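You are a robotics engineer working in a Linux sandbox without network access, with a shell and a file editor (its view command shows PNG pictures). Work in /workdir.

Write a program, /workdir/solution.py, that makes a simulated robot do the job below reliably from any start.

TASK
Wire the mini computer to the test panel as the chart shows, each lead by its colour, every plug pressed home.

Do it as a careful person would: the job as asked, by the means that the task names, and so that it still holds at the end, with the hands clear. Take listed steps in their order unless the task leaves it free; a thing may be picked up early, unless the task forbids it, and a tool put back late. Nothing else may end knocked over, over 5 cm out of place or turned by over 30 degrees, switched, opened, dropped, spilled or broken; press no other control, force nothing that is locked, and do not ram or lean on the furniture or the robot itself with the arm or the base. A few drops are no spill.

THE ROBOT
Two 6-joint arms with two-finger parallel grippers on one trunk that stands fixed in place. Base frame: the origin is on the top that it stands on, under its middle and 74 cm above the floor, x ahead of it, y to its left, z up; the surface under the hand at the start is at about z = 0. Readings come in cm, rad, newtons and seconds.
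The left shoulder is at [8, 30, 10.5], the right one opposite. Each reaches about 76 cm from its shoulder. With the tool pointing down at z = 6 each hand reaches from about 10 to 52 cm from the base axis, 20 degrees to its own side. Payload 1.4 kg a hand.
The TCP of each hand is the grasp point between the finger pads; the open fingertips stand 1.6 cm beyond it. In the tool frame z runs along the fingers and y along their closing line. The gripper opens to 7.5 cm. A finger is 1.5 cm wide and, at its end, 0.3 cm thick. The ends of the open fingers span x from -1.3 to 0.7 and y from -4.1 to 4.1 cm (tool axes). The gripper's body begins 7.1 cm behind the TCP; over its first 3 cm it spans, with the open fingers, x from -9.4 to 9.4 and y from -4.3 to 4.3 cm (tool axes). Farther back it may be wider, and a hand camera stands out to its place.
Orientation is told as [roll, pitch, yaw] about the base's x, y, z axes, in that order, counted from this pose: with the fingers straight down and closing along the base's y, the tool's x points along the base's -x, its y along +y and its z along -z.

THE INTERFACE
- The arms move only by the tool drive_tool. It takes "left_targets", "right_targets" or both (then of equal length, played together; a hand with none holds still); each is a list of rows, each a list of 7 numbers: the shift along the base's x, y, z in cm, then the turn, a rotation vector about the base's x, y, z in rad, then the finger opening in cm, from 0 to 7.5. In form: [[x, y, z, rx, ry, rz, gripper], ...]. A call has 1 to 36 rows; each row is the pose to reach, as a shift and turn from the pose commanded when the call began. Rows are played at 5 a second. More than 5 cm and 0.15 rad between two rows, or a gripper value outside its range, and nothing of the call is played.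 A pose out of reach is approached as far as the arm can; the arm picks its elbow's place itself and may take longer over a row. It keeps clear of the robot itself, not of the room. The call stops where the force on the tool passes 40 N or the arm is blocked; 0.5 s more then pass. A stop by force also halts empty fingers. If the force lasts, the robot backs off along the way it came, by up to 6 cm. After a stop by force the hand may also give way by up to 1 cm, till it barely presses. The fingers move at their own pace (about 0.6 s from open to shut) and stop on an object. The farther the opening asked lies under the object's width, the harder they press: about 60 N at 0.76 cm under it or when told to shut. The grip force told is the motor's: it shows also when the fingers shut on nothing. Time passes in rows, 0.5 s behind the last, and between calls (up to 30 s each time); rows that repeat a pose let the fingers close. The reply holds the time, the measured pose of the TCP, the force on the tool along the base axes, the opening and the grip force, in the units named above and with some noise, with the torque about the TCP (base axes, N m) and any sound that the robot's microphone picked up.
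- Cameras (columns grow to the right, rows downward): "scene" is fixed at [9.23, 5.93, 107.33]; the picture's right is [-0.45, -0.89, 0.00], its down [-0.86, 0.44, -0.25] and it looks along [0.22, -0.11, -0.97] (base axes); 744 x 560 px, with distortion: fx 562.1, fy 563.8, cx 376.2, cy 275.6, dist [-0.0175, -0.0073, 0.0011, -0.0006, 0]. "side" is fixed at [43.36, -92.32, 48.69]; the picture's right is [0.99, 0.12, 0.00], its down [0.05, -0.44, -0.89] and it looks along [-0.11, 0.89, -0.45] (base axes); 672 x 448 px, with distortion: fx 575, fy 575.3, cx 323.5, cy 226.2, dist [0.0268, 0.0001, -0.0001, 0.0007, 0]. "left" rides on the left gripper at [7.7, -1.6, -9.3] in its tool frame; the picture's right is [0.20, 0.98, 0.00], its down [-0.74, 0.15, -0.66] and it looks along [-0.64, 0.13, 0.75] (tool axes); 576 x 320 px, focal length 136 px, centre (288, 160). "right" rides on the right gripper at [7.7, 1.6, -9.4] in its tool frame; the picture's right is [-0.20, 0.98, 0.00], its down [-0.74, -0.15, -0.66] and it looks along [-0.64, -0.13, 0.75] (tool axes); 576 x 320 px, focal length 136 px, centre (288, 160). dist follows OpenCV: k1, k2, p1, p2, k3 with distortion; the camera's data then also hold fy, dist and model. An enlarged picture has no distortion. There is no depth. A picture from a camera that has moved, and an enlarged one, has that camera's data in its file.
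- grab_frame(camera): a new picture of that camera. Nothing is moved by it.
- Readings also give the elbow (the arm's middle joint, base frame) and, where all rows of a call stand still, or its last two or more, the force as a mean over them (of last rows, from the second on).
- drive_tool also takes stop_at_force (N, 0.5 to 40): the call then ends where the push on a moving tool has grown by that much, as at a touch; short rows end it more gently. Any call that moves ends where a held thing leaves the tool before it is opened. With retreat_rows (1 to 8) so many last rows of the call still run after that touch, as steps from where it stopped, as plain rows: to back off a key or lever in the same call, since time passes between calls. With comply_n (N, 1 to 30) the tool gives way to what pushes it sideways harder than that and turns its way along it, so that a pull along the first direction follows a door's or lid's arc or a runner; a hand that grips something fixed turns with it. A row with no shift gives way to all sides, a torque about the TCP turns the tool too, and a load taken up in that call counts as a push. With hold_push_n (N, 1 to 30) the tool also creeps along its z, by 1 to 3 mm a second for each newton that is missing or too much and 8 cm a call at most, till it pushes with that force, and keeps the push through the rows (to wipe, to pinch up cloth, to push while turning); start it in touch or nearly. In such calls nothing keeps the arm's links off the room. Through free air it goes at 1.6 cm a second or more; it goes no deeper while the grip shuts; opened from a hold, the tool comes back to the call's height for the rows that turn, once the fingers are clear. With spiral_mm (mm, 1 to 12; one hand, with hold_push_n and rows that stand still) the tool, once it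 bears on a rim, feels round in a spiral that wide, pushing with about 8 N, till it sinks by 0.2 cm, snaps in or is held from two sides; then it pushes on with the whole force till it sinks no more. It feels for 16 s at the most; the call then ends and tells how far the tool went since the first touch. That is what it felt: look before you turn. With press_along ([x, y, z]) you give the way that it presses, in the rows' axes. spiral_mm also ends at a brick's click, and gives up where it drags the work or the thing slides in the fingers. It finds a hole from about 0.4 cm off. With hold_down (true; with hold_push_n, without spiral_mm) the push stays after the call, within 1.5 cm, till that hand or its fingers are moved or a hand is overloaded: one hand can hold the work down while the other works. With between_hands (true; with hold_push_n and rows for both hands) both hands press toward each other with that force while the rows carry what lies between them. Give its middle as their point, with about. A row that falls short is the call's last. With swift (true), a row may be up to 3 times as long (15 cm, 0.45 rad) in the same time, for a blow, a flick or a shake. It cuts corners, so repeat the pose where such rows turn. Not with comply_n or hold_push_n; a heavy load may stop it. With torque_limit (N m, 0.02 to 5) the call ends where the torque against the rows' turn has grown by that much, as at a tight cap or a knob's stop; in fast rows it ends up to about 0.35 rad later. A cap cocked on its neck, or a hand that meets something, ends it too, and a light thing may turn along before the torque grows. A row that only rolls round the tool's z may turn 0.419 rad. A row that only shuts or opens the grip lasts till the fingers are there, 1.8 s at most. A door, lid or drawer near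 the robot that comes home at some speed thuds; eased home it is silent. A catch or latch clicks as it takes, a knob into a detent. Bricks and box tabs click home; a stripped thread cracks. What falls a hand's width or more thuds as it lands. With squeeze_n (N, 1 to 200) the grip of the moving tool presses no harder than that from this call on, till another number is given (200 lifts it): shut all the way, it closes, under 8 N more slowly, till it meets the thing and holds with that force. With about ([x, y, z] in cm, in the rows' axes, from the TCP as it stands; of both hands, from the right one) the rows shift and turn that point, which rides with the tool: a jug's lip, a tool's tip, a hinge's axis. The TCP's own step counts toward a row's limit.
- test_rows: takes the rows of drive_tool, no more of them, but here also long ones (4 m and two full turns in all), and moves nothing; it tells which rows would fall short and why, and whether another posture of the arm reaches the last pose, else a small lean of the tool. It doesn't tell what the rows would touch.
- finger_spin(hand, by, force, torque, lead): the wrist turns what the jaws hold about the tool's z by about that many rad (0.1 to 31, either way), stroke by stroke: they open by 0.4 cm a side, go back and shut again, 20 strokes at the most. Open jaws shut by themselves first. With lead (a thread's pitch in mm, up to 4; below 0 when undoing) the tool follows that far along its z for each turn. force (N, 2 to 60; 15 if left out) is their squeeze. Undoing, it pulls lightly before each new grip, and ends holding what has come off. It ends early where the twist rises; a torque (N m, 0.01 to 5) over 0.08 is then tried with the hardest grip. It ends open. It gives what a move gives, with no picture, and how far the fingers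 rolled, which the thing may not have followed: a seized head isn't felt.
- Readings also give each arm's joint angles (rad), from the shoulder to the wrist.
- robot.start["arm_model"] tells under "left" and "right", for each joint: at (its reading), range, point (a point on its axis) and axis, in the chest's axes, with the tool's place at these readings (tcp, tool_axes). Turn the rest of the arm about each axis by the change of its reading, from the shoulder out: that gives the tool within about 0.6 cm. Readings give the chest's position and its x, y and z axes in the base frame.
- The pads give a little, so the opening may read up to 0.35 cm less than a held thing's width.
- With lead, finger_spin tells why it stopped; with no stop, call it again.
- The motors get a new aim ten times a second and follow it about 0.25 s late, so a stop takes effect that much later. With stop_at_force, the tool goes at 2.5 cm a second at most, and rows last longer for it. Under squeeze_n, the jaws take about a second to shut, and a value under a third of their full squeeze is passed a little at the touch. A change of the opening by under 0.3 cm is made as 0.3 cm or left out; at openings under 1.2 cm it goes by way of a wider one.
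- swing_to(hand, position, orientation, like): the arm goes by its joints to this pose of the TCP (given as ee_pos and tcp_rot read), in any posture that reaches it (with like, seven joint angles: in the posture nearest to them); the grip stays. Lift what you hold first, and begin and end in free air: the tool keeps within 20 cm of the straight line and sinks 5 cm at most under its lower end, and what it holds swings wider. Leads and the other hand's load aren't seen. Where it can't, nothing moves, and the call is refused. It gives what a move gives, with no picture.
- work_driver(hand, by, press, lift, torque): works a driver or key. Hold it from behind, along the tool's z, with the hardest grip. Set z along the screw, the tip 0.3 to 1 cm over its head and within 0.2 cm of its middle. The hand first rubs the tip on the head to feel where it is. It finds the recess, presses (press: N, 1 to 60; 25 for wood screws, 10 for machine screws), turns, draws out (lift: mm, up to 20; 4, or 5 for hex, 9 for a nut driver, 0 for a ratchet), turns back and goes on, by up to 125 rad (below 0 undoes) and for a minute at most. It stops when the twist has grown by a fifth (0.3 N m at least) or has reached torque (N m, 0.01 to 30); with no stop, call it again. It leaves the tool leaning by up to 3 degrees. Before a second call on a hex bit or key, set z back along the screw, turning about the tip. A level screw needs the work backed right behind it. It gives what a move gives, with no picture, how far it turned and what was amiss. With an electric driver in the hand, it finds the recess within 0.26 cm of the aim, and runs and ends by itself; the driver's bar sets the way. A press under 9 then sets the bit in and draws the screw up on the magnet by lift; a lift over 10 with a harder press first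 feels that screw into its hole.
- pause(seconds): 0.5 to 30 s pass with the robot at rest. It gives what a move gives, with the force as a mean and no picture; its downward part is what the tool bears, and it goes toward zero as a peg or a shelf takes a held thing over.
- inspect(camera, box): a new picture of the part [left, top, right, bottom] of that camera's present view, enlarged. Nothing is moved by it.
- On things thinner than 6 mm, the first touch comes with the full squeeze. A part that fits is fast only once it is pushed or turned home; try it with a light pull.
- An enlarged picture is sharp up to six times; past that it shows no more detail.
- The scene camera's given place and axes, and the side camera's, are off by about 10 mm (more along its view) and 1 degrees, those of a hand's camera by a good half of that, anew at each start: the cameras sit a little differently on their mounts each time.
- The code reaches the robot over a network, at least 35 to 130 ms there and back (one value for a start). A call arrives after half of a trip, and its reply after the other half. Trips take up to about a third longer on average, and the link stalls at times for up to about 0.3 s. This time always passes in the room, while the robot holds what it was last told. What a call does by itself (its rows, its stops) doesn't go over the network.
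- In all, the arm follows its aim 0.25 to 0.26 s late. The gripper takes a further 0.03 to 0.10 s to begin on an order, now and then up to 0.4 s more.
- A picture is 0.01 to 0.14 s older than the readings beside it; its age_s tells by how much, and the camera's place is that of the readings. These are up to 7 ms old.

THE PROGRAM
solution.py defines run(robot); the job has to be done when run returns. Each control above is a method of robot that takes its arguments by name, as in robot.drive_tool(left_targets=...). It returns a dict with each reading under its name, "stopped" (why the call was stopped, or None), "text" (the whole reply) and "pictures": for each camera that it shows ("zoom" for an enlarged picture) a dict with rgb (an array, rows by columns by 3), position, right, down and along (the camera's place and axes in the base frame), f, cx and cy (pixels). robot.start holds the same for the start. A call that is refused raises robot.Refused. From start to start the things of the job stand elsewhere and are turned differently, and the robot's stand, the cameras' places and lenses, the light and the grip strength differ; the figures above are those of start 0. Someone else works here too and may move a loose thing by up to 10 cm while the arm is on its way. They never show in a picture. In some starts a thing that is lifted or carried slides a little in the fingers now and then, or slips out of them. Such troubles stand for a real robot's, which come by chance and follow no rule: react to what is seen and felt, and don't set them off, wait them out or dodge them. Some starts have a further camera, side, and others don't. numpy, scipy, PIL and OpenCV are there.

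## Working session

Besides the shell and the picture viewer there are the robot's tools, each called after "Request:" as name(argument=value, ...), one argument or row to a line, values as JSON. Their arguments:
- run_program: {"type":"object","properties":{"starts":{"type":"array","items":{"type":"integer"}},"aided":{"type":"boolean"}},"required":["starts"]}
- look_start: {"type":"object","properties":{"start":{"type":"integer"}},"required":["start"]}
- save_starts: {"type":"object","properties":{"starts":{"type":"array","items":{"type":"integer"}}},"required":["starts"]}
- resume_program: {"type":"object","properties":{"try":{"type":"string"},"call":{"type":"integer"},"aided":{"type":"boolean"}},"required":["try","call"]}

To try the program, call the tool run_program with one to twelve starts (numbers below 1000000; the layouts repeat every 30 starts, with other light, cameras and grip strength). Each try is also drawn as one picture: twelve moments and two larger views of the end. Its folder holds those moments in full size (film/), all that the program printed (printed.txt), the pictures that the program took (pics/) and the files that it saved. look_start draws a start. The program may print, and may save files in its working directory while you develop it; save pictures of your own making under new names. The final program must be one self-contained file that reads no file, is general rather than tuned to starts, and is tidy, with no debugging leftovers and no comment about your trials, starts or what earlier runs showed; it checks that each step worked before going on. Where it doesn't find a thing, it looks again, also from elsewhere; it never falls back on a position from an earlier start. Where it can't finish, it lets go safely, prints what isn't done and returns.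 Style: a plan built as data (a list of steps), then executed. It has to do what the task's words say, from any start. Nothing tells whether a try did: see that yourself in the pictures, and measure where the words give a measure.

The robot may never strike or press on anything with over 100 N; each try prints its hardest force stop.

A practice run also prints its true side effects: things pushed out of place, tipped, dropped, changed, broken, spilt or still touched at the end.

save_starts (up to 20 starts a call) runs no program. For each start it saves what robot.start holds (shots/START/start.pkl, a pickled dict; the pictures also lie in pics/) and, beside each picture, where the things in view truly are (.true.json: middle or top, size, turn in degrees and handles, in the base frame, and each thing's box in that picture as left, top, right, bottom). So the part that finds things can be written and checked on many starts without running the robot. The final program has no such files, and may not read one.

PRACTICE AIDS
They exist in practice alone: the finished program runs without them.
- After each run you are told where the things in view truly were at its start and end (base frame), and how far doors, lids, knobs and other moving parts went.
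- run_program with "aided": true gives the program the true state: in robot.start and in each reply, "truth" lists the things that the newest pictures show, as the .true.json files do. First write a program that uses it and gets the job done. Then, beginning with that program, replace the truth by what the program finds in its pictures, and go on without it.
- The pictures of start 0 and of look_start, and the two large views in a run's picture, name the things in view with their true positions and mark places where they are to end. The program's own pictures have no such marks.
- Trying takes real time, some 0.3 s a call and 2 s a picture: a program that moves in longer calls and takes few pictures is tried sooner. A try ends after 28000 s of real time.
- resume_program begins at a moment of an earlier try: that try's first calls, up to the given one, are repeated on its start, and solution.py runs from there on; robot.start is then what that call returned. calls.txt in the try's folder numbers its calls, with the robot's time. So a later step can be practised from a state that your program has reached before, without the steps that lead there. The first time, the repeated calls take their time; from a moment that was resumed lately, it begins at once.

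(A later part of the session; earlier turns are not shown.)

```bash
cd /workdir && ls runs 2>/dev/null | tail -3; ls | head -80; python3 sm.py 054_start142 | tail -30; python3 sm.py 054_start149 | tail -30
```

```text
054_start158
054_start171
054_start184
__pycache__
an1.py
build.py
core.py
core_old.py
dbundle.py
dev.py
devlog.py
dmodel.py
ed.py
face_left.pkl
face_right.pkl
final.py
fing.pkl
fmodel.py
lay.py
ld.py
lg.sh
lk.py
lying.pkl
mont.py
nt.sh
pics
pmodel.py
pmodel2.py
reach.py
runs
seg.sh
shots
sm.py
sm.sh
solution.py
src
src_v1
src_v10
src_v11
src_v12
src_v2
src_v3
src_v4
src_v4b
src_v5
src_v6
src_v7
src_v8
src_v9
start0
stub.py
t1.py
t10.py
t11.py
t12.py
t13.py
t14.py
t15.py
t16.py
t17.py
t18.py
t19.py
t2.py
t20.py
t21.py
t22.py
t23.py
t24.py
t25.py
t26.py
t28.py
t29.py
t3.py
t30.py
t31.py
t32.py
t33.py
t34.py
t4.py
t5.py
t6.py
t7.py
t8.py
S7 
52 R black: 0.55(36.7 -39.6)-90 | SHIFT i0 c6.5 n9 | HIGH 0.373 | grip -0.07 n12 | bed(26 -26)-77 c0.5 | S1 0.66(25.8 -28.5)-96 | grip -0.07 n15 | DONE | S2 
142 R green: 0.81(34.0 -26.7)-90 | grip -0.06 n23 | DONE | S2 
190 R white: 0.81(29.1 -37.6)-90 | grip -0.11 n31 | DONE | S2 
241 R red: 0.83(15.2 -28.2)-90 | SHIFT i6 c2.8 n37 | grip -0.32 n39 | bed(28 -32)-92 c-2.3 | S1 0.85(29.0 -29.6)-90 | grip -0.08 n42 | DONE | S2 
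317 R yellow: 0.75(22.8 -39.9)-90 | grip -0.09 n49 | DONE | S6 0.82(22.2 23.7)89 
382 L black(room): 0.64(34.1 29.1)119 | SHIFT i0 c5.5 n65 | grip -0.07 n67 | bed(24 32)92 c-2.1 | S2 0.77(24.5 33.4)105 
411 L white: 0.85(28.3 27.0)89 | HIGH 0.345 | grip -0.14 n71 | DONE | S2 
460 L yellow: 0.80(21.9 23.7)89 | grip -0.12 n78 | DONE | S2 
507 L black: 0.77(24.4 34.2)119 | grip -0.07 n85 | DONE | S2 
599 L red: 0.83(15.4 26.8)96 | SHIFT i1 c1.9 n97 | grip -0.29 n99 | bed(25 30)77 c-0.7 | S1 0.81(24.9 30.2)81 | grip -0.14 n102 | DONE | S2 
673 L green: 0.81(32.5 37.8)89 | grip -0.06 n109 | DONE 
720 L black(reseat): | RESEAT black True 
749 L green(reseat): 0.81(32.5 37.8)89 | RESEAT green True 
776 L red(reseat): | RESEAT red True | check black 0.632 -0.161 2.517
S6 
48 R green(room): 0.82(37.9 -35.5)-90 | SHIFT i14 c5.2 n8 | !! the lead is out of reach there n13 | S7 0.81(37.9 -35.5)-90 
79 R green(room): 0.81(37.9 -35.5)-90 | SHIFT i12 c5.5 n21 | !! the lead is out of reach there n26 | S7 0.81(37.9 -35.5)-90 
109 R green(room): 0.81(37.9 -35.5)-90 | SHIFT i0 c6.6 n34 | grip -1.95 n36 | !! the fingers did not close on the lead alone n36 | S9 0.74(40.1 -35.7)-83 
158 R black: 0.55(37.4 -27.1)-90 | SHIFT i0 c6.4 n46 | grip 0.05 n48 | bed(28 -26)-77 c-1.3 | S1 0.70(27.4 -27.5)-83 | HIGH 0.327 | grip -0.04 n52 | DONE | S2 
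241 R green: 0.66(39.5 -35.5)-83 | SHIFT i17 c5.2 n58 | HIGH 0.429 | grip -0.3 n60 | bed(28 -34)-92 c-1.5 | S1 0.75(36.0 -26.6)-59 | !! the lead is out of reach there n62 
276 R green: 0.75(36.0 -26.6)-59 | S2 0.66(36.0 -26.6)-59 | SHIFT i9 c3.2 n66 | HIGH 0.729 | grip -0.36 n68 | bed(27 -27)-63 c-0.8 | S8 0.68(34.8 -18.9)-23 | grip -0.07 n79 | felt -0.26 | DONE | S2 
416 R white: 0.79(31.0 -42.5)-98 | grip -0.12 n92 | DONE | S2 
465 R red: 0.80(11.3 -40.3)-90 | S9 0.79(12.4 -40.7)-90 | SHIFT i18 c6.2 n107 | HIGH 0.759 | grip -0.32 n110 | bed(31 -38)-77 c-1.7 | S2 0.84(18.3 -27.7)-135 | SHIFT i0 c1.6 n113 | grip -0.09 n115 | bed(28 -40)-92 c-1.9 | S1 0.87(29.1 -40.8)-81 | grip -0.12 n118 | DONE | S2 
593 R yellow: 0.75(22.9 -33.8)-96 | grip -0.11 n125 | DONE | S6 0.80(28.4 19.4)81 
655 L green(room): 0.80(43.1 33.6)81 | SHIFT i0 c0.0 n141 | grip -0.05 n143 | bed(34 32)77 c-3.4 | S2 0.83(34.0 32.5)81 
683 L black(room): 0.60(40.0 25.3)75 | SHIFT i8 c7.9 n146 | !! another cord lies along it n152 | S2 0.63(40.1 25.5)75 
703 L black(room): 0.63(40.1 25.5)75 | S9 0.70(39.6 25.0)75 | SHIFT i19 c5.8 n164 | HIGH 0.314 | grip -0.29 n166 | bed(28 36)77 c-1.8 | S4 0.69(38.1 19.4)-165 
777 L black(room): 0.69(38.1 19.4)-165 | SHIFT far22 c6.5 n171 | HIGH 0.334 | grip -0.34 n173 | bed(26 36)77 c-2.0 | S9 0.52(37.7 19.5)-30 
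834 L white(room): 0.77(37.4 22.3)96 | SHIFT i0 c4.2 n183 | grip -0.06 n186 | bed(27 27)49 c-2.3 | S7 0.86(26.4 26.6)66 
884 L white: 0.86(26.4 26.6)66 | HIGH 0.428 | grip -0.12 n196 | DONE | S2 
933 L yellow: 0.74(29.0 18.1)83 | grip -0.11 n203 | DONE | S2 
982 L green: 0.84(31.0 30.2)66 | grip -0.05 n210 | DONE | S2 
1026 L red: 0.81(14.8 21.6)105 | SHIFT i1 c1.6 n216 | grip -0.3 n218 | bed(23 23)63 c-2.4 | S2 0.87(22.6 23.7)75 | grip -0.12 n222 | felt 0.238 | DONE | S2 
1125 L black: 0.62(32.1 25.4)36 | HIGH 0.429 | grip -0.04 n234 | DONE | check black 0.8 -0.045 -4.529
```

```bash
cd /workdir && sed -n 420,860p final.py
```

```text
            score, pose = shape.match(top, own, place, np.arange(24) * np.pi / 12, [shape.height / 2])
            if score < .45:
                return 0., pose
            return max((weigh(shape, heading(pose) + flip) for flip in (0, np.pi)), key=lambda finding: finding[0])

        for _ in range(8):
            _, strength, _, pixel = cv2.minMaxLoc(blobs)
            if strength < .2:
                return
            cv2.circle(blobs, pixel, int(3 / cell), 0, -1)
            place = top.pose[:2, 3] + (pixel - top.centre) * [cell, -cell]
            if top.read(mat, ring + [*place, 0]).mean() > .25:
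                yield self.either_way(examine)[:2]

    def lowest(self, pose):
        return apply(pose, np.concatenate(self.parts[:2]))[:, 2].min()

    def tilted(self, view, pose, roll, pitch):
        """The pose of a plug that is seen at the same place and rests on the same ground, but rolled and nose down."""
        turned = pose @ frame(MIDDLE, turn([0, pitch, 0]) @ turn([roll, 0, 0])) @ frame(-MIDDLE)
        sight = view.pose[:3, 3] - apply(pose, MIDDLE)
        return frame(sight * (self.lowest(pose) - self.lowest(turned)) / sight[2]) @ turned

    def refind(self, view, spot, reach):
        """From a close view: how sure it is that the plug lies within reach of the spot, and its pose."""
        guess, yaws = spot @ inverse(self.underside), heading(spot) + np.arange(-3, 4) * .1
        middle, eye = apply(guess, MIDDLE), view.pose[:3, 3]
        place = (middle + (middle - eye) * (middle[2] - self.height / 2) / (eye[2] - middle[2]))[:2]
        top = view.overhead(place - 7 - reach, place + 7 + reach, self.height / 2, .08)

        def settle(guess, loose):
            pose, share = self.fit(view, inverse(view.pose) @ guess, [1, 1, *loose, .1], (8, 6, 4, 3, 2, 2))
            return share, view.pose @ pose

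        share, free, firm = 0., [1, .05, .05], [.005, .003, .003]
        if not self.glossy:
            score, guess = self.match(top, self.likeness(top), place, yaws, self.height / 2 + np.arange(-.4, .9, .4), reach)
            share, pose = settle(guess, free)
        if share < .76:             # a poorer fit is no guide to height and tilt
            ground = self.lowest(spot @ inverse(self.underside))
            score, guess = self.match(top, self.likeness(top), place, yaws, [ground + self.height / 2], reach)
            share, pose = settle(guess, firm)
        if share < .6:              # its cord may hold it up askew
            askew, tilted = max((settle(self.tilted(view, guess, roll, pitch), firm if self.glossy else [.3, .1, .05])
                                 for roll in (0, .4, -.4, .75, -.75) for pitch in (0, .15, .3, .45)), key=lambda fit: fit[0])
            if askew > max(share + .15, .45 if self.glossy else .6):
                share, pose = askew, tilted
        if share < .4 and self.glossy:
            share, pose = settle(guess, free)
        return max(score * min(1, share / .7), share - .35), pose

    def overhung(self, view, spot):
        """How clearly another cord runs over the plug at a spot, and so nearly along it that the fingers would catch it."""
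        foreign = np.where(view.hidden < .5, (1 - view.bare()) * (self.likeness(view) < .4), np.float32(.5))
        strip = np.array([[x, y, 0] for y in (0, -.6, .6) for x in np.linspace(-2.5, 2.5, 11)])
        options = [spot @ level([0, 0, z], yaw) @ frame([0, y, 0])
                   for z in (1.5, 2.2, 2.9) for yaw in np.arange(-7, 8) * .15 for y in np.arange(-.8, .9, .2)]
        values = view.read(foreign, np.array([apply(option, strip) for option in options]))
        return (values[:, :11].mean(1) - values[:, 11:].mean(1)).max()

    def trace(self, top, pose):
        """Spots on the mat under this plug's cord, a centimetre apart from the boot on, each heading for the plug."""
        own = cv2.GaussianBlur(np.where(top.hidden < .5, self.likeness(top), np.float32(.1)), (0, 0), 1.5)
        spot = level([*apply(pose, [-BODY_LENGTH - BOOT_LENGTH, 0, 0])[:2], 0], heading(pose))
        ahead, bends, spots, lost = np.arange(.5, 2.1, .25)[:, None] * [-1, 0, 0], np.arange(-6, 7) * .08, [], 0
        while len(spots) < 32 and lost < 4:
            options = [spot @ level([0, 0, 0], bend) for bend in bends]
            scores = top.read(own, np.array([apply(option, ahead + [0, 0, CORD / 2]) for option in options])).mean(1)
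            spot = options[np.argmax(scores - .2 * bends ** 2)] @ frame([-1, 0, 0])
            spots.append(spot)
            lost = lost + 1 if scores.max() < .15 else 0
        return spots[:len(spots) - lost]

    def lies_over(self, other, top, pose):
        """Whether this lead lies across the cord of the other plug, which has this pose in an overhead picture."""
        steps = [[x, 0, CORD / 2] for x in np.arange(0, 1, .2)]
        points = np.reshape([apply(spot, steps) for spot in [pose] + other.trace(top, pose)[:16]], (-1, 3))
        return (top.read(self.likeness(top) - other.likeness(top) - top.hidden, points) > .5).any()

    def strangers(self, view):
        """How much more each pixel looks like another lead than like this one."""
        return np.max([plug.likeness(view) for plug in PLUGS.values() if plug is not self], 0) - self.likeness(view)

    def refind_cord(self, view, spot, reach):
        """From a close view: how sure it is that the cord runs past near the spot, whether alone, and the spot under it."""
        own = np.where(view.hidden < .5, self.likeness(view), np.float32(.3))
        speck = np.ones((int(.17 * view.focal / np.linalg.norm((view.pose - spot)[:3, 3])),) * 2, np.uint8)
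        foreign = cv2.morphologyEx(np.float32(self.strangers(view) - view.hidden > .4), cv2.MORPH_OPEN, speck)
        strip = np.array([[x, y, CORD / 2] for y in (-.15, 0, .15, -.5, .5) for x in np.linspace(-1.3, 1.3, 9)])
        patch = np.array([[x, y, CORD / 2] for x in np.linspace(-1.2, 1.2, 9) for y in np.linspace(-.8, .8, 17)])
        findings = []
        for along in (0, -1.5, 1.5, -3, 3) if reach > 3 else (0,):
            options = [spot @ level([along, y, 0], yaw) for y in np.arange(-reach, reach, .04) for yaw in np.arange(-6, 7) * .07]
            points = np.array([apply(option, strip) for option in options])
            values, on_mat = view.read(own, points), view.read(view.bare(), points[:, 27:]).mean(1)
            scores = (values[:, :27].mean(1) - .5 * values[:, 27:].mean(1)) * np.minimum(3 * on_mat, 1)
            best = options[scores.argmax()]
            crowded = view.read(foreign, apply(best, patch)).reshape(9, -1).max(1).mean()
            findings.append((scores.max(), crowded < .5, best))
            if crowded < .2 and scores.max() > (.7 if along else .5):
                return findings[-1]
        return findings[0]

    def room(self, top):
        """For each pixel of an overhead picture, how far it is to anything on the mat but this lead."""
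        square = np.ones((3, 3), np.uint8)
        fringe = cv2.dilate(cv2.erode(self.likeness(top), square), square, iterations=3)
        busy = (top.bare() < .5) & (fringe < .4)
        if not self.glossy:
            busy |= self.strangers(top) > .4
        busy = cv2.morphologyEx(np.uint8(busy & (top.hidden < .5)), cv2.MORPH_OPEN, square)
        return cv2.distanceTransform(1 - busy, cv2.DIST_L2, 3) * np.float32(top.pose[2, 3] / top.focal)

    def rests_on(self, other, view, pose):
        """The share of the other plug's top that this lead covers."""
        grid = np.array([[x, y * (other.width - .5), other.height / 2]
                         for x in np.linspace(-2.8, -.3, 9) for y in np.linspace(-.5, .5, 7)])
        return (view.read(self.likeness(view) - other.likeness(view) - view.hidden, apply(pose, grid)) > .4).mean()

    def stretches(self, top):
        """Spots under pieces of this cord that have bare mat on both sides, wherever an overhead picture shows them."""
        cell = (top.pose[2, 3] - CORD / 2) / top.focal
        own, mat = self.likeness(top) * (top.hidden < .5), top.bare() * (top.hidden < .5)
        own[cv2.dilate(self.strangers(top), np.ones((5, 5), np.uint8)) > .75] = 0
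        pixels = 2 * np.argwhere(cv2.blur(own, (3, 3))[::2, ::2] > .5)[:30000, ::-1]
        if not len(pixels):
            return []
        places = np.c_[top.pose[:2, 3] + (pixels - top.centre) * [cell, -cell], np.zeros(len(pixels))]
        strip = np.array([[x, y, CORD / 2] for y in (0, -.8, .8) for x in np.linspace(-1.5, 1.5, 7)])
        yaws, scores, spots = np.arange(18) * np.pi / 18, np.zeros((18, len(places))), []
        for row, yaw in zip(scores, yaws):
            points = places[:, None] + strip @ turn([0, 0, yaw]).T
            row[:] = top.read(own, points[:, :7]).mean(1) + top.read(mat, points[:, 7:]).mean(1) - 1
        while scores.max() > .6:
            way, i = np.unravel_index(scores.argmax(), scores.shape)
            spots.append(level(places[i], yaws[way]))
            scores[:, np.linalg.norm(places - places[i], axis=1) < 2] = 0
        return spots


PLUGS = {plug.colour: plug for plug in (
    Plug('black', 1.15, 1.15, (.92, .55, .55)),
    Plug('green', 1.95, 1.1, (.9, 1.4, .45)),
    Plug('red', 1.6, 1., (1.1, 1.2, .45)),
    Plug('white', 1.6, 1., (1.1, 1.2, .45)),
    Plug('yellow', 1.45, 1.2, (1.2, 1.16, .8)))}


# ---------------------------------------------------------------- the two devices

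# Left edge, right edge and advance of a capital, in 1/1409 of its height.
PLAIN = dict(A=(4, 1362, 1366), C=(104, 1381, 1479), D=(168, 1381, 1479), E=(168, 1278, 1366), H=(168, 1312, 1479),
             I=(189, 380, 569), K=(168, 1343, 1366), L=(168, 1071, 1139), N=(168, 1312, 1479), O=(97, 1495, 1593),
             P=(168, 1258, 1366), R=(168, 1384, 1479), S=(93, 1272, 1366), T=(46, 1204, 1251), U=(158, 1321, 1479),
             Y=(45, 1321, 1366))
BOLD = dict(A=(51, 1425, 1479), B=(137, 1386, 1479), D=(137, 1393, 1479), E=(137, 1286, 1366), I=(137, 432, 569),
            L=(137, 1188, 1251), N=(137, 1341, 1479), O=(84, 1507, 1593), P=(137, 1296, 1366), R=(137, 1437, 1479),
            S=(59, 1286, 1366), U=(123, 1353, 1479), V=(14, 1352, 1366), W=(2, 1931, 1933))
KERNING = {'LY': -152, ' A': -76, 'T ': -37, 'P ': -37}
SOCKET_PITCH, FACE_TOP, CELL = 4., 3.3, .02


def typeset(word, bold):
    """Each letter of a centred word with its left and right edge, in letter heights."""
    x, letters = 0, []
    for i, letter in enumerate(word):
        left, right, advance = (BOLD if bold else PLAIN).get(letter, (0, 0, 569))
        if letter != ' ':
            letters.append((letter, np.array([x + left, x + right]) / 1409))
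        x += advance + KERNING.get(word[i:i + 2], 0)
    middle = (letters[0][1][0] + letters[-1][1][1]) / 2
    return [(letter, edges - middle) for letter, edges in letters]


def glyph(letter, bold):
    image = np.zeros((200, 200), np.uint8)
    cv2.putText(image, letter, (30, 150), cv2.FONT_HERSHEY_SIMPLEX, 4, 255, 19 if bold else 12)
    x, y, width, height = cv2.boundingRect(image)
    return cv2.GaussianBlur(np.pad(image[y:y + height, x:x + width] / np.float32(255), 8), (0, 0), 1)


class Face:
    """A device's front with its labelled sockets. Its frame lies amid the sockets, x inwards and z up."""

    def __init__(self, dark, side_of_bench, half_width, bottom, label_rise, sockets):
        self.side_of_bench = side_of_bench
        self.dark, self.half_width, self.bottom, self.sockets = dark, half_width, bottom, sockets
        self.sign = 1 if dark else -1
        self.places = {name: ((len(sockets) - 1) / 2 - i) * SOCKET_PITCH for i, name in enumerate(sockets)}
        self.corner = np.array([0, half_width + 1, FACE_TOP + .6])
        size = int((2 * half_width + 2) / CELL), int((FACE_TOP + bottom + 1.2) / CELL)
        self.ink, self.letters = np.zeros(size[::-1], np.float32), []
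        for name, (tall, right, down, _, _) in sockets.items():
            for letter, edges in typeset(name, dark):
                shape = glyph(letter, dark)
                x0, x1 = (self.corner[1] - self.places[name] + right + edges * tall) / CELL
                y0, y1 = (self.corner[2] - label_rise + down + np.array([-.5, .5]) * tall) / CELL
                sx, sy = (x1 - x0) / (shape.shape[1] - 16), (y1 - y0) / (shape.shape[0] - 16)
                self.ink += cv2.warpAffine(shape, np.array([[sx, 0, x0 - 7.5 * sx], [0, sy, y0 - 7.5 * sy]]), size)
                margin = .3 * tall / CELL
                self.letters.append((int(x0 - margin), int(y0 - .7 * margin), int(x1 + margin), int(y1 + .7 * margin)))

    def socket(self, name):
        return frame([0, self.places[name], 0])

    def point(self, column, row):
        return self.corner - np.array([0, column, row]) * CELL

    def flatten(self, view, pose, shrink, pad):
        """The face as seen squarely, and its hidden pixels."""
        cell = CELL * shrink
        homography = view.matrix @ np.c_[-pose[:3, 1:3] * cell, apply(pose, self.corner + [0, pad * cell, pad * cell])]
        return view.warp(homography, (self.ink.shape[1] // shrink + 2 * pad, self.ink.shape[0] // shrink + 2 * pad))

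    def search(self, view, guess):
        """A rough pose in the camera, from the whole row of labels and sockets, and its score."""
        shrink, pad = 5, 110

        def band(image):
            return cv2.GaussianBlur(image, (0, 0), 1) - cv2.GaussianBlur(image, (0, 0), 4)

        pattern = cv2.GaussianBlur(self.ink * self.sign, (0, 0), 3)
        for name, (*_, width, height) in self.sockets.items():
            x, y = (self.corner[1] - self.places[name]) / CELL, self.corner[2] / CELL
            across, up, down = (width / 2 - .1) / CELL, (height / 2 - .1) / CELL, height / 4 / CELL
            pattern[int(y - up):int(y + down), int(x - across):int(x + across)] = -.15 if self.dark else -1
        pattern = band(cv2.GaussianBlur(pattern, (0, 0), 3)[::shrink, ::shrink])[9:-16, 14:-14]
        sight = unit(guess[:3, :3].T @ guess[:3, 3]) * [1, 0, 1]

        def score(x):
            pose = guess @ twist(np.r_[sight * x[0], x[2], 0, x[1]])
            grey = np.log(self.flatten(view, pose, shrink, pad)[0].mean(2) + 40)
            scores = cv2.matchTemplate(np.clip(band(grey), -.3, .3), pattern, cv2.TM_CCOEFF_NORMED)
            _, value, _, (i, j) = cv2.minMaxLoc(scores)
            return value, pose @ frame(np.array([0, pad + 14 - i, pad + 9 - j]) * CELL * shrink)

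        best = max((np.array([far, yaw, roll]) for far in np.arange(-7, 7.1, 1.) for yaw in (-.2, -.1, 0, .1, .2)
                    for roll in (-.06, 0, .06)), key=lambda x: score(x)[0])
        for size in (1, 1, .5, .5, .25):
            for step in np.diag([.5, .05, .03]) * size:
                best = max((best, best - step, best + step), key=lambda x: score(x)[0])
        return score(best)

    def read_letters(self, view, pose, reach):
        """The middles of the letters that are found, on the face and in the picture."""
        pad = int(reach / CELL) + 1
        image, hidden = self.flatten(view, pose, 1, pad)
        grey = cv2.GaussianBlur(image.mean(2), (0, 0), 1.5) * self.sign
        ink = cv2.GaussianBlur(self.ink, (0, 0), 2.3)
        points, seen = [], []
        for x0, y0, x1, y1 in self.letters:
            if hidden[y0 + pad:y1 + pad, x0 + pad:x1 + pad].max() > .5:
                continue
            scores = cv2.matchTemplate(grey[y0:y1 + 2 * pad, x0:x1 + 2 * pad], ink[y0:y1, x0:x1], cv2.TM_CCOEFF_NORMED)
            _, value, _, (i, j) = cv2.minMaxLoc(scores)
            if value > .68 and min(i, j) > 0 and max(i, j) < 2 * pad:
                column, row = (x0 + x1) / 2, (y0 + y1) / 2
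                points.append(self.point(column, row))
                seen.append(self.point(column + i - pad + peak(*scores[j, i - 1:i + 2]),
                                       row + j - pad + peak(*scores[j - 1:j + 2, i])))
        return np.reshape(points, (-1, 3)), view.project(apply(pose, np.reshape(seen, (-1, 3))))

    def read_edges(self, view, pose, reach):
        """Points on the sockets' frames and the case's lower edge: on the face, in the picture, and their normals."""
        bright, unred = (0, .5, .5), (-1, 0, 0)
        rim, foot = (bright, unred) if self.dark else (unred, bright)
        marks = [((.1, y, -self.bottom), (0, 0, -1), foot) for y in np.arange(2 - self.half_width, self.half_width - 1.9, .6)]
        for name, (*_, width, height) in self.sockets.items():
            for along in (-.3, 0, .3):
                for side in (-1, 1):
                    marks.append(((0, self.places[name] + side * width / 2, along * height), (0, side, 0), rim))
                    if side > 0 or not self.dark:
                        marks.append(((0, self.places[name] + along * width, side * height / 2), (0, 0, side), rim))
        points, normals, tints = (np.array(column, float) for column in zip(*marks))
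        along, steps, i = np.cross(normals, [1, 0, 0]), np.arange(-reach - .04, reach + .041, .01), np.arange(len(points))
        grid = view.project(apply(pose, points[:, None, None] + steps[:, None, None] * normals[:, None, None]
                                  + np.linspace(-.1, .1, 7)[:, None] * along[:, None, None]))
        colour = sample(view.rgb, grid.reshape(len(points), -1, 2)).reshape(len(points), -1, 7, 3).mean(2)
        profile = (colour * tints[:, None]).sum(2)
        slope = profile[:, :-4] - profile[:, 4:]
        j = slope[:, 2:-2].argmax(1) + 2
        found = (j > 2) & (j < slope.shape[1] - 3) & (slope[i, j] > 3) & view.clear(grid[:, len(steps) // 2, 3])
        edge = points + (steps[j + 2] + .01 * peak(slope[i, j - 1], slope[i, j], slope[i, j + 1]))[:, None] * normals
        seen = view.project(apply(pose, edge))
        way = unit(view.project(apply(pose, edge + .1 * along)) - seen)
        return points[found], seen[found], (way[:, ::-1] * [1, -1])[found]

    def fit(self, view, guess):
        """The face's pose in the camera and the number of letters that agree with it."""
        pose, count = guess, 0
        for reach in (.35, .15, .1):
            letters, seen = self.read_letters(view, pose, reach)
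            if len(letters) < 4:
                return guess, 0
            points, edges, normals = (column[:0 if reach > .2 else None] for column in self.read_edges(view, pose, .8 * reach))
            scale = view.focal / np.mean(apply(pose, letters)[:, 2])

            def residual(x):
                moved = guess @ twist(x)
                return np.r_[(view.project(apply(moved, letters)) - seen).ravel() / .012,
                             ((view.project(apply(moved, points)) - edges) * normals).sum(1) / .02] / scale

            x, misfit, _ = solve(residual, [1.5, 1.5, 1.5, .1, .03, .1])
            pose = guess @ twist(x)
            count = (np.abs(misfit[:seen.size]).reshape(-1, 2).max(1) < 3.5).sum()
        return pose, count

    def refit(self, view, guess):
        """As fit, from a guess that may be out by a centimetre."""
        shrink, pad = 3, 25
        pattern = cv2.GaussianBlur(self.ink * self.sign, (0, 0), 3)[::shrink, ::shrink]
        pattern = pattern - cv2.GaussianBlur(pattern, (0, 0), 5)
        sight = unit(guess[:3, :3].T @ (guess[:3, 3] + guess[:3, 1] * inverse(guess)[1, 3]))
        best = (-np.inf, guess)
        for far in np.arange(-1.5, 1.6, .5):
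            pose = guess @ frame(sight * far)
            image, hidden = self.flatten(view, pose, shrink, pad)
            grey = cv2.GaussianBlur(np.log(image.mean(2) + 40), (0, 0), .8)
            shown = cv2.dilate(hidden, np.ones((9, 9), np.uint8)) < .5
            grey = np.clip(grey - cv2.GaussianBlur(grey, (0, 0), 5), -.3, .3) * shown
            _, value, _, (i, j) = cv2.minMaxLoc(cv2.matchTemplate(grey, pattern[:-1, :-1], cv2.TM_CCORR))
            if value > best[0]:
                best = value, pose @ frame(np.array([0, pad - i, pad - j]) * CELL * shrink)
        return self.fit(view, best[1])


# For each socket: its label's height, offset to the right and downwards, and its frame's width and height.
COMPUTER = Face(True, 16, 10.6, 2.16, 1.879, {
    'POWER': (.587, .004, -.003, 1.028, 1.), 'VIDEO': (.715, -.026, -.005, 1.887, .9),
    'USB A': (.723, .006, .001, 1.689, .9), 'USB B': (.71, -.002, -.001, 1.689, .9),
    'LAN': (.906, -.011, .009, 1.647, 1.26)})
PANEL = Face(False, -29, 12.6, 2.13, 1.92, {
    'SUPPLY': (.572, -.015, .015, .99, 1.), 'SCREEN': (.531, -.028, .005, 1.856, .905),
    'KEYS': (.838, .024, -.003, 1.66, .91), 'DISK': (.882, .002, -.008, 1.66, .91),
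    'TEST NET': (.461, -.008, -.003, 1.61, 1.26), 'SHOP NET': (.433, -.012, -.005, 1.61, 1.26)})


# ---------------------------------------------------------------- the arms

JOINTS = [0, 1, 3, 4, 5, 6]
STIFFNESS = np.array([80, 80, 80, 10.5, 10.5, 10.5])       # N m / rad
FRICTION = np.array([9, 20, -20, 16, 14, 13]) * 1e-3      # how far a joint may stick; the signs set the dither's shape
WRIST_ROOM = 15.                                          # nearer to the shoulder's axis, the wrist meets the arm
SHAKE = np.linspace(3, 1.2, 10) * (-1) ** np.arange(10)


class Setback(Exception):
    """A step that didn't work out."""


class Chain:
    """An arm's kinematics."""

    def __init__(self, start, name):
        model, chest = start['arm_model'][name], np.array(start['chest position'])
        self.home = np.array(model['at'])[JOINTS]
        self.low, self.high = np.array(model['range'])[JOINTS].T
        self.points = np.array(model['point'])[JOINTS] + chest
        self.axes = unit(np.array(model['axis'])[JOINTS])
        self.crosses = [np.cross(np.eye(3), axis) for axis in self.axes]
        self.tool = frame(model['tcp'] + chest, squared_up(model['tool_axes']))

    def forward(self, joints):
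        """The tool's pose and its Jacobian."""
        link, points, axes = np.eye(4), [], []
        for point, axis, cross, angle in zip(self.points, self.axes, self.crosses, joints - self.home):
            points.append(apply(link, point))
            axes.append(link[:3, :3] @ axis)
            spin = np.eye(3) + np.sin(angle) * cross + (1 - np.cos(angle)) * cross @ cross
            link = link @ frame(point - spin @ point, spin)
        pose = link @ self.tool
        return pose, np.vstack([np.cross(axes, pose[:3, 3] - points).T, np.transpose(axes)])

    def backward(self, goal, joints, slack=0.):
        """The joint angles nearest to the goal, within their ranges widened by slack, and what is missed."""
        weights = np.array([1, 1, 1, 20, 20, 20.])
        for _ in range(25):
            pose, jacobian = self.forward(joints)
            error = difference(goal, pose) * weights
            jacobian = jacobian * weights[:, None]
            step = np.linalg.solve(jacobian.T @ jacobian + .05 * np.eye(6), jacobian.T @ error)
            before = joints
            joints = np.clip(joints + step * .4 / max(.4, np.abs(step).max()), self.low - slack, self.high + slack)
            if np.abs(joints - before).max() < 1e-4:
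                break
        return joints, np.linalg.norm(error)

    def posture(self, goal):
        """The joint angles for this pose with the elbow up, and what is missed."""
        wrist = apply(goal, [0, 0, -16.5]) - self.points[0]
        return self.backward(goal, np.array([np.arctan2(wrist[1], wrist[0]) * self.axes[0, 2], .44, 1.33, 1.2, 1.56, 0]))

    def cramped(self, goal, margin):
        return np.linalg.norm((apply(goal, [0, 0, -12]) - self.points[0])[:2]) < WRIST_ROOM + 15 * margin

    def reaches(self, goal, margin):
        if self.cramped(goal, margin):
            return False
        joints, missed = self.posture(goal)
        return missed < .05 and np.minimum(joints - self.low, self.high - joints).min() > margin

    def rows(self, start, waypoints, step=4.8):
        """Joint angles that lead from start through the waypoints, in steps that are short enough for a row."""
        path = [start]
        for end in np.clip(waypoints, self.low + .01, self.high - .01):
            for count in itertools.count(1):
                piece = np.linspace(path[-1], end, count + 1)
                poses = [self.forward(joints)[0] for joints in piece]
                moves = np.reshape([difference(b, a) for a, b in zip(poses, poses[1:])], (-1, 2, 3))
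                if (np.linalg.norm(moves, axis=2) < [step, .04 + .0225 * step]).all():
                    break
            path += list(piece[1:])
        return path[1:]


class Arm:
    """One arm with its gripper and camera."""

    def __init__(self, robot, name):
        self.robot, self.name, self.side = robot, name, 1 if name == 'left' else -1
        self.chain = Chain(robot.start, name)
        self.take(robot.start)
        self.aim = self.pose            # the pose last commanded
        self.adrift = False             # a call ended early, so the aim is known only roughly
        self.trim = np.zeros(6)         # what the joints sag by
        self.popped = False             # a plug was heard to come out, and it isn't known yet which
        self.opening, self.mat, self.heard, self.trouble = 7.5, None, '', None
        picture = robot.start['pictures'][name]
        self.in_camera = self.as_read = inverse(camera_pose(picture)) @ self.pose
        self.focal, self.size = picture['f'], np.array(np.shape(picture['rgb'])[1::-1])

    def take(self, reply):
        self.reply = reply
        self.pose = frame(reply[self.name + '_ee_pos'], tool_axes(*reply[self.name + '_tcp_rot']))
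        self.joints = self.chain.backward(self.pose, np.array(reply[self.name + '_joint angles'])[JOINTS], .2)[0]
        self.gap = reply[self.name + '_finger_gap']

    def aimed_joints(self):
        return self.chain.backward(self.aim, self.joints, 1.)[0]

    def targets(self, path):
```

```bash
cd /workdir && sed -n 860,1290p final.py
```

```text
    def targets(self, path):
        rows = [[*map(float, difference(self.chain.forward(joints)[0], self.aim)), float(self.opening)] for joints in path]
        return {self.name + '_targets': rows}

    def play(self, waypoints, step=4.8):
        """Goes through a list of joint angles, a row or more to each; tells whether it got to the end."""
        path = self.chain.rows(self.aimed_joints(), waypoints, step)
        for first in range(0, len(path), 36):
            piece = path[first:first + 36]
            self.take(self.robot.drive_tool(**self.targets(piece)))
            self.aim = self.chain.forward(piece[-1])[0]
            sounds = str(self.reply.get('heard') or '')
            self.heard += sounds
            self.trouble = self.reply['stopped'] or ('out of reach' in self.reply['text'] and 'the pose is out of reach')
            if self.trouble:
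                self.aim, self.adrift = self.pose, 'now the measured one' not in self.trouble
            if 'pop' in sounds:
                self.popped = True
                raise Setback('a plug came out of its socket')
            if self.trouble:
                if 'something outside' in self.trouble:
                    raise Setback(self.trouble)
                return False
        return True

    def go(self, *goals, step=3.5):
        """Goes through the poses, to within a centimetre or so."""
        whole = self.play([self.chain.posture(goal)[0] for goal in goals + goals[-1:]], step)
        if not whole and (self.reply['stopped'] or self.distance(goals[-1]) > 1.5):
            raise Setback(self.trouble)
        if (self.adrift or self.distance(self.aim) > 2) and self.aim[2, 3] > 6.5:
            self.take(self.robot.swing_to(hand=self.name, position=self.aim[:3, 3].tolist(),
                                          orientation=tool_angles(self.aim[:3, :3]).tolist(),
                                          like=np.insert(self.aimed_joints(), 2, 0).tolist()))
            self.adrift = bool(self.reply['stopped'])
        self.expect(self.aim)

    def distance(self, goal):
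        return np.linalg.norm(difference(goal, self.pose)[:3])

    def expect(self, goal):
        if self.distance(goal) > 2.4:
            raise Setback('something holds the hand up')

    def ease(self, goal, learn=.7):
        """Goes to a pose close by, shakes the joints out of their friction there and learns how far the arm sags."""
        end = self.chain.posture(goal)[0] + self.trim
        if self.play(self.chain.rows(self.aimed_joints(), [end], 1.)[:-1] + [end + FRICTION * size for size in SHAKE] + [end]):
            self.expect(goal)
            self.trim = np.clip(self.trim + learn * (end - self.trim - self.joints), -.04, .04)
        elif self.gap < .1 or (not self.reply['stopped'] and self.distance(goal) > 1.2):
            raise Setback(self.trouble)

    def press(self, force, point, rows, shake=0.):
        """Builds up a force on a line through this point without moving the tool, then lets it off."""
        start, jacobian = self.joints + self.trim, self.chain.forward(self.joints)[1]
        bend = jacobian.T @ np.r_[force, np.cross(point - self.pose[:3, 3], force)] / 100 / STIFFNESS
        ramp = [start + bend * min(1, (k + 1) / (rows - 3)) + FRICTION * shake * (-1) ** k for k in range(rows)]
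        with contextlib.suppress(Setback):
            self.play([start, *ramp, start])
        self.play([self.joints + self.trim])

    def grip(self, opening):
        self.opening = opening
        self.play([self.aimed_joints()] * 4)

    def admits(self, *goals):
        """Whether the arm goes through these poses, and can shake at the last, without meeting the robot itself."""
        path = [self.chain.posture(goal)[0] for goal in goals]
        path = self.chain.rows(self.aimed_joints(), path)[::-4][:30][::-1] + [path[-1] + FRICTION * size for size in (3.5, -3.5)]
        path = np.clip(path, self.chain.low + .01, self.chain.high - .01)
        text = self.robot.test_rows(**self.targets(path))['text']
        return 'fall short' not in text

    def look(self, target, zoom, hidden=None):
        """A picture round this point of the base frame; what the gripper, or the given parts, cover is marked."""
        point, half = apply(self.in_camera @ inverse(self.pose), target), self.size / 2 / zoom
        middle = np.clip(self.focal * point[:2] / max(point[2], .1) + self.size / 2, half, self.size - half)
        reply = self.robot.inspect(camera=self.name, box=[int(round(edge)) for edge in (*(middle - half), *(middle + half))])
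        picture = reply['pictures']['zoom']
        self.pose = camera_pose(picture) @ self.as_read
        view = View(picture['rgb'], picture['f'], [picture['cx'] - .5, picture['cy'] - .5],
                    self.pose @ inverse(self.in_camera), self.mat)
        view.hide([apply(self.in_camera, points) for points in (finger_parts(self.gap) + [PALM] if hidden is None else hidden)], 3)
        return view


# ---------------------------------------------------------------- one hand's skills

LEAN = .46              # the fingers lean forward by this much, so that they clear the case when the plug is home
GRIP_SLACK = 1.3        # the fingers open at least this much wider than what they are to take
SOCKET_HEIGHT = 4.55
WRIST = [0, 0, -16.5]   # in tool axes
WALL, PARTS = 33, -18   # how far it is from the computer's middle to the wall, and from the panel's to the spare parts
# Where a held plug is measured, with the mat behind it: its tip's depth in the socket, and how far it points down.
STANDS = [(-10.5, .36), (-9.5, .44), (-8.5, .5), (-7.5, .56)]
# Where the hand looks for plugs: x, the shift outwards, z, pitch and the turn outwards.
LOOKOUTS = [(33, 0, 13, 0, 0), (20, -1, 12, .15, .3), (19, -14, 12, .15, .4), (27, -10, 13, .1, 0), (28, 5, 13, .1, 0),
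            (36, 6, 13, 0, 0), (36, -7, 13, 0, 0), (30, -20, 13, 0, 0), (25, -30, 12, -.25, -.7)]
# The way that a cord takes from its socket: backwards, and towards the middle of the bench.
CORD_RUN = np.array([[-3, 0], [-5, 0], [-7, 0], [-9, .2], [-11, .7], [-13.5, 2], [-15.5, 4], [-17, 7], [-17.5, 10]])
LEAD_SPAN = 57          # a plug may be taken this far from the socket that holds the lead's other end
# Where the tip is aimed, to the left and above the socket's middle, at one try after another.
AIMS = [(0, 0), (0, 0), (0, .2), (0, -.2), (0, 0), (0, .2), (.2, 0), (-.2, 0)]


def raised(pose, height):
    return frame([0, 0, height]) @ pose


def above(tool, height):
    """The pose drawn back upwards, in the plane between the fingers."""
    across = tool[:3, 1]
    return frame(height * unit(np.array([0, 0, 1]) - across * across[2])) @ tool


def approach(tool):
    """The two poses by which the hand comes down to this one."""
    return raised(above(tool, 4.5), 4.5), above(tool, 4.5)


def pinch(width, lean=LEAN, skew=0., roll=0.):
    """The tool's pose over a spot on the mat, where it holds something of this width that lies along x."""
    tool = frame([-.26, 0, .6 * abs(np.sin(lean))], tool_axes(0, -lean, 0)) @ frame([0, 0, -FINGER[0][0]])
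    return level([0, 0, abs(np.sin(roll)) * width / 2], skew) @ frame(axes=turn([roll, 0, 0])) @ tool


def opening_for(width, grasp):
    return width + GRIP_SLACK + abs(grasp[0, 1])


def gripper_points(opening):
    """Points on the outside of the fingers, their rail and the camera, in tool axes."""
    sections = np.array([[[x, side * (opening / 2 + outer), z] for x in np.linspace(front, back, 3) for side in (-1, 1)]
                         for z, front, back, _, outer in FINGER])
    fingers = np.linspace(sections[:-1], sections[1:], 4).reshape(-1, 3)
    body = [[x, y, z] for x, z, half in ((1, -7, 4.4), (-9.4, -6.5, 4.4), (9.4, -8, 3.5)) for y in (-half, 0, half)]
    return np.r_[fingers, body]


class Hand(Arm):
    """An arm, the device on its side and what it knows of the plugs there."""

    def __init__(self, robot, name, face, sockets):
        super().__init__(robot, name)
        self.face, self.sockets = face, sockets
        self.other = None           # the other hand
        self.square = 0.            # the way that the device faces
        self.device = None          # the face's pose, set level and square
        self.face_pose = None       # the face's pose as the readings last had it
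        self.seated = set()         # the colours that are plugged in
        self.proud = {}             # by colour: how far a plug that is in its socket sticks out
        self.attempts = collections.Counter()       # by colour: how often it was set out to plug it in
        self.patience = dict.fromkeys(sockets, 24)  # by colour: how many more times its lead may be reached for
        self.laid = []              # the colours in the order in which their leads were laid down
        self.beds = []              # colour and pose of each plug as it was laid down
        self.lying = {}             # by colour: a loose plug's pose and the overhead picture that showed it
        self.maps = []              # the overhead pictures of the last survey
        self.fresh = False          # that survey covered the mat, and nothing was touched since
        self.misses = []            # colour and place of each grasp that failed
        self.aims = {colour: itertools.cycle(AIMS) for colour in sockets}
        self.floors = [0.]          # the heights at which the readings had the mat, by the plugs seen from close by
        self.roll = 0.              # how far the plug last seen from close by was rolled from lying flat
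        self.load = None            # the plug whose lead is in the fingers, and the tool's pose over it as it lay
        self.held = None            # the pose, in tool axes, of a plug that is held for plugging in

    def loose(self):
        """The colours that are still to be plugged in and haven't been given up."""
        return [colour for colour in self.sockets if colour not in self.seated and self.patience[colour] > 0]

    def moves(self, colour):
        return self.laid.count(colour) + sum(miss[0] == colour for miss in self.misses)

    def undone(self):
        return [colour for colour in self.sockets if colour not in self.seated or colour in self.proud]

    # -- moving about

    def in_case(self, points):
        """Which of these points are within the device on this side, or nearly."""
        x, y, z = apply(inverse(self.device), points).T
        return (x > -.4) & (np.abs(y) < self.face.half_width + 1.3) & (z < FACE_TOP + .6)

    def clears(self, tool, opening, seated=None):
        """Whether the hand at this pose stays off the devices, the plugs in its own and what stands beside that."""
        points = gripper_points(opening)
        x, y, z = apply(inverse(self.device) @ tool, points).T
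        hits = self.in_case(apply(tool, points)) | self.other.in_case(apply(tool, points))
        if self.side > 0:
            wrist = apply(tool, [-4.6, 0, -16.6])
            motor = wrist + 11 * unit((wrist - self.chain.points[0]) * [1, 1, 0]) + [0, 2.3, 0]
            hits |= np.maximum(y, apply(inverse(self.device), motor)[1]) > WALL
        else:
            hits |= (y < PARTS) & (points[:, 2] < -5) & (z + SOCKET_HEIGHT < np.clip(x + 24, 0, 7))
        for colour in self.seated if seated is None else seated:
            hits |= (x > -5.7) & (np.abs(y - self.face.places[self.sockets[colour]]) < 2) & (z < 1.2)
        return not hits.any()

    def suits(self, tool, opening, margin):
        return self.clears(tool, opening) and self.chain.reaches(tool, margin) and self.chain.reaches(above(tool, 5), 0)

    def rise(self):
        if self.aim[2, 3] < 9:
            self.go(above(self.aim, 10.5 - self.aim[2, 3]))

    def withdraw(self, height=6):
        """Takes what is held up off the mat and back from the device."""
        lifted = above(self.aim, height) if self.aim[2, 3] < 3.5 else self.aim
        self.go(lifted, frame([min(0, self.device[0, 3] - 7.5 - lifted[0, 3]), 0, 0]) @ lifted, step=2.5)

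    def park(self):
        self.rise()
        self.go(frame([26, self.side * 32, 13], tool_axes(0, 0, 0)))

    # -- looking

    def calibrate(self):
        """Measures the mat's colour and where the fingers are in the hand's camera."""
        for yaw in (1.3, 1., 1.5):
            self.go(frame([30, self.side * 30, 13], tool_axes(0, 0, 0)),
                    frame([24, self.side * 22, 11], tool_axes(0, .29, -self.side * yaw)))
            shots = []
            for opening, zoom in ((7.5, 2.7), (2., 6.)):
                self.grip(opening)
                view = self.look(apply(self.pose, [0, 0, -.3]), zoom, [])
                self.mat = view.mat = self.mat if shots else mat_colour(view)
                shots.append((view, self.gap))
            in_camera, share = fit_fingers(shots, self.as_read)
            if share > .5:
                self.in_camera = in_camera
                return
        raise Setback('the fingers are not to be made out')

    def face_views(self):
        """Views of the row of sockets from one place after another; each tells anew, by the labels, where the device is."""
        self.rise()
        self.opening = 7.5
        front = 33 if self.device is None else min(33, self.device[0, 3] - 7.5)
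        for back, shift in ((0, 0), (3, -8), (3, 6), (6, 0)):
            x, y = front - back, self.face.side_of_bench + self.side * shift
            self.go(frame([x, y, 18], tool_axes(0, -.45, 0)))
            guess = frame([x + 8, y, SOCKET_HEIGHT])
            view = self.look(guess[:3, 3], 2.)
            pose, count = self.face.fit(view, self.face.search(view, inverse(view.pose) @ guess)[1])
            if count > .85 * len(self.face.letters):
                self.face_pose = view.pose @ pose
                upright = turn([0, 0, self.square]) @ self.face_pose[:3, :3].T
                place = self.pose[:3, 3] + upright @ (self.face_pose - self.pose)[:3, 3]
                self.device = level([*place[:2], SOCKET_HEIGHT], self.square)
                yield view

    def find_device(self):
        if next(self.face_views(), None) is None:
            raise Setback('the sockets are not to be seen')

    def square_up(self):
        """The two devices stand in one line, which tells the way that they face better than an arm's readings do."""
        x, y = self.side * (self.device - self.other.device)[:2, 3]
        self.square = np.arctan2(-x, y)
        self.device = level(self.device[:3, 3], self.square)

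    def seating(self, view, plug):
        """The share of a plug's outline that is seen at its socket, how far it sticks out and how it is turned."""
        home = inverse(view.pose) @ self.mouth(plug)
        pose, share = max((plug.fit(view, home @ frame([x, 0, 0]), [.3, .1, .03, .01, .01, .06], (4, 3, 2))
                           for x in (0, -.35, -.7)), key=lambda fit: fit[1])
        depth, *_, yaw = untwist(inverse(home) @ pose)
        return share, -depth, yaw

    def check_plugs(self, play):
        """Looks whether the plugs that went in are still there, straight and home to within so much play."""
        seen = {}
        for view in self.face_views():
            for colour in sorted(self.seated):
                seen[colour] = max(seen.get(colour, ()), self.seating(view, PLUGS[colour]))
            if all(share > .3 for share, _, _ in seen.values()):
                break
        if len(seen) < len(self.seated):
            raise Setback('the sockets are not to be seen')
        self.popped = False
        self.seated = {colour for colour in seen if seen[colour][0] > .3}
        self.proud = {colour: out for colour, (share, out, yaw) in seen.items()
                      if share > .3 and max(out / play, abs(yaw) / .07) > 1 + 12 * play * (1 - share)}

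    def socket(self, colour):
        return self.device @ self.face.socket(self.sockets[colour])

    def off_cord(self, colour, points):
        """How far points on the mat are from the way that this colour's cord takes once it is plugged in."""
        points = apply(inverse(self.socket(colour)), points)[..., None, :2]
        return np.linalg.norm(CORD_RUN * [1, -self.side] - points, axis=-1).min(-1)

    def missed(self, colour, place):
        return sum(other == colour and np.linalg.norm((spot - place)[:2]) < 2 for other, spot in self.misses)

    def survey(self, wanted, least):
        """Looks for the loose plugs from one lookout after another, at least so many, till the wanted ones are found."""
        self.rise()
        self.opening, self.maps = 7.5, []
        self.lying = {colour: found for colour, found in self.lying.items() if colour not in wanted}
        sure = {colour: .36 if colour in wanted else .55 for colour in self.sockets if colour not in self.seated}
        middle = (self.device[1, 3] + self.side * 36) / 2
        for x, shift, z, pitch, yaw in LOOKOUTS:
            self.go(frame([min(x, self.device[0, 3] - 4.5), middle + self.side * shift, z],
                          tool_axes(0, pitch, self.side * yaw)))
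            view = self.look(apply(self.pose, [4, 0, 1.6]), 1.6)
            low, high = sorted(middle + self.side * np.array([min(-36, shift - 20), 28]))
            top = view.overhead([6, low], [50, high], .5, .1)
            self.maps.append(top)
            for colour in sure:
                for score, pose in PLUGS[colour].search(view, top, self.side):
                    ahead, across, _ = apply(inverse(self.device) @ pose, MIDDLE)
                    score *= .85 ** self.missed(colour, apply(pose, MIDDLE))
                    own_end = self.side * (pose[1, 3] - middle) > -28 or colour in self.other.seated
                    if score > sure[colour] and own_end and (ahead < .8 or abs(across) > self.face.half_width):
                        sure[colour], self.lying[colour] = score, (pose, top)
            if len(self.maps) >= least and all(sure[colour] > .55 for colour in wanted):
                break
        self.fresh = len(self.maps) > 1

    def sight(self, plug, spot, by_cord, zoom, reach):
        """Finds the spot under a plug or its cord again, from close by."""
        view = self.look(spot[:3, 3], zoom)
        if by_cord:
            sure, alone, spot = plug.refind_cord(view, spot, reach)
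            if zoom > 4 and not alone and sum(miss[0] == plug.colour for miss in self.misses) < 3:
                raise Setback('another cord lies along it')
        else:
            sure, pose, on_side = plug.either_way(lambda shape: shape.refind(view, spot, reach))
            roll = np.arctan2(pose[2, 1], pose[2, 2])
            spot, self.roll = rolled(pose, -roll) @ plug.underside, roll - on_side * np.copysign(np.pi / 2, roll)
            if zoom > 4 and sure > .75 and not plug.glossy:
                self.floors.append(spot[2, 3])
            if zoom > 4 and self.seated:
                near = min(self.off_cord(colour, spot[:3, 3]) for colour in self.seated)
                if plug.overhung(view, spot) > np.interp(near, [3, 6], [.68, .9]):
                    raise Setback('another cord hangs over the plug')
        if sure < .34:
            raise Setback('the lead is not where it was')
        return spot

    # -- taking hold and letting go

    def choose(self, spot, width, grasps, margin=.1):
        """The first of these grasps at a spot that the hand can take, or None."""
        for grasp in grasps:
            tool = spot @ grasp
            sight = np.linspace(apply(tool, HEEL), (tool @ inverse(self.in_camera))[:3, 3], 8)
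            if (self.suits(tool, opening_for(width, grasp), margin) and not self.in_case(sight - [.4, 0, 0]).any()
                    and self.admits(*approach(tool), raised(tool, -.3))):
                return grasp
        return None

    def hover(self, tool):
        for _ in range(3):
            if self.distance(above(tool, 1.9)) < .6 and abs((inverse(tool) @ self.pose)[1, 3]) < .25:
                return
            self.ease(above(tool, 1.9))

    def set_down(self, plug, spot, by_cord, grasp):
        """Takes a last look from close above and sets the open fingers on the mat; gives the true spot."""
        for _ in range(3):
            self.ease(above(spot @ grasp, 1.9))
            spot = self.sight(plug, spot, by_cord, 5., 1.4)
            self.hover(spot @ grasp)
            self.ease(raised(spot @ grasp, -.25), learn=0)
            high = (self.pose - spot @ grasp)[2, 3] - abs(grasp[2, 1]) * GRIP_SLACK / 2
            if .75 < high < 1.3 if by_cord else plug.glossy and .3 < high < .75:
                spot = raised(spot, high)
            elif high < .75:
                return spot
        raise Setback('the fingers do not get down beside the lead')

    def seize(self, plug, spot, by_cord, grasp, others):
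        """Closes the fingers on a plug or its cord, by this grasp or a similar one of the others; gives the true spot."""
        width = CORD if by_cord else plug.width
        lay, top = self.lying.pop(plug.colour)
        beside = top.read(plug.room(top), apply(spot, [[0, side * (width / 2 + 1.3), 0] for side in (-1, 1)])).min()
        self.misses.append((plug.colour, spot[:3, 3]))
        self.patience[plug.colour] -= 1
        self.fresh, self.opening = False, opening_for(width, grasp)
        self.go(*approach(spot @ grasp))
        spot = self.sight(plug, raised(spot, np.median(self.floors)), by_cord, 3., 4.)
        others = [other for other in others if np.linalg.norm(difference(other, grasp)[3:]) < .65]
        if not by_cord and .45 < abs(self.roll) < 1.15:         # on its edge, it takes fingers that slant the same way
            others[:0] = [rolled(frame([0, 0, slant * width / 2]), slant * np.sign(self.roll)) @ other
                          for slant in (.5, .35) for other in others[:7] if abs(other[2, 1]) < .1]
        grasp = self.choose(spot, width, others, .07)
        if grasp is None:
            raise Setback('the lead is out of reach there')
        self.opening = opening_for(width, grasp)
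        if beside > .9 and abs(grasp[2, 1]) < .1 and self.clears(spot @ grasp, self.opening + 1):
            self.opening += 1
        spot = self.set_down(plug, spot, by_cord, grasp)
        self.grip(0.)
        if by_cord and self.gap < .16:
            self.let_go(width)
            self.ease(raised(spot @ grasp, -.7), learn=0)
            self.grip(0.)
        least = .05 if by_cord else plug.height - .2
        most = width + (.14 if by_cord else .45 if .3 < abs(self.roll) < 1.27 else -.01) + width * abs(grasp[2, 1]) / 2
        if not least < self.gap < most:
            self.let_go(width)
            raise Setback('the fingers did not close on the lead alone')
        if not by_cord:
            lay = spot @ inverse(plug.underside)
        self.misses = [miss for miss in self.misses if miss[0] != plug.colour]
        self.load = plug, inverse(level([*lay[:2, 3], plug.height / 2], heading(lay))) @ self.pose
        return spot

    def let_go(self, width=0.):
        self.load = None
        self.grip(min(max(self.gap, width) + GRIP_SLACK, 7.5))

    def bed_costs(self, beds, coming):
        """For each of these poses of the held plug: how crowded it is, how much it tangles the leads and how far it is."""
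        plug, hold = self.load
        points = np.array([apply(bed, np.arange(-4.5, .6, 1.)[:, None] * [1, 0, 0]) for bed in beds])
        room = np.min([top.read(plug.room(top), points) for top in self.maps], (0, 2))
        unseen = np.min([top.read(top.hidden, points) for top in self.maps], 0).mean(1)
        moves = np.array([difference(bed @ hold, self.pose) for bed in beds])
        costs = (.08 * np.linalg.norm(moves[:, :2], axis=1) + .15 * np.abs(moves[:, 5]) * np.linalg.norm(hold[:2, 3])
                 + 3 * np.clip(2.2 - room, 0, None) - np.minimum(room, 3.5) + 3 * unseen)
        share = np.linspace(0, 1, 15)[:, None]
        behind = [-4, 0, 0] - share * [24, 0, 0]
        courses = (np.array([apply(bed, behind) for bed in beds]) * (1 - share)
                   + apply(self.pose @ inverse(hold), behind) * share)
        for pose, _ in self.lying.values():
            costs += 1.5 * np.clip(2.5 - np.linalg.norm((courses - apply(pose, MIDDLE))[..., :2], axis=2).min(1), 0, None)
        for earlier in [bed for colour, bed in self.beds if colour == plug.colour]:
            costs += 2.5 * np.exp([-np.sum((difference(bed, earlier) / [6, 6, 6, 1, 1, .6]) ** 2) for bed in beds])
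```

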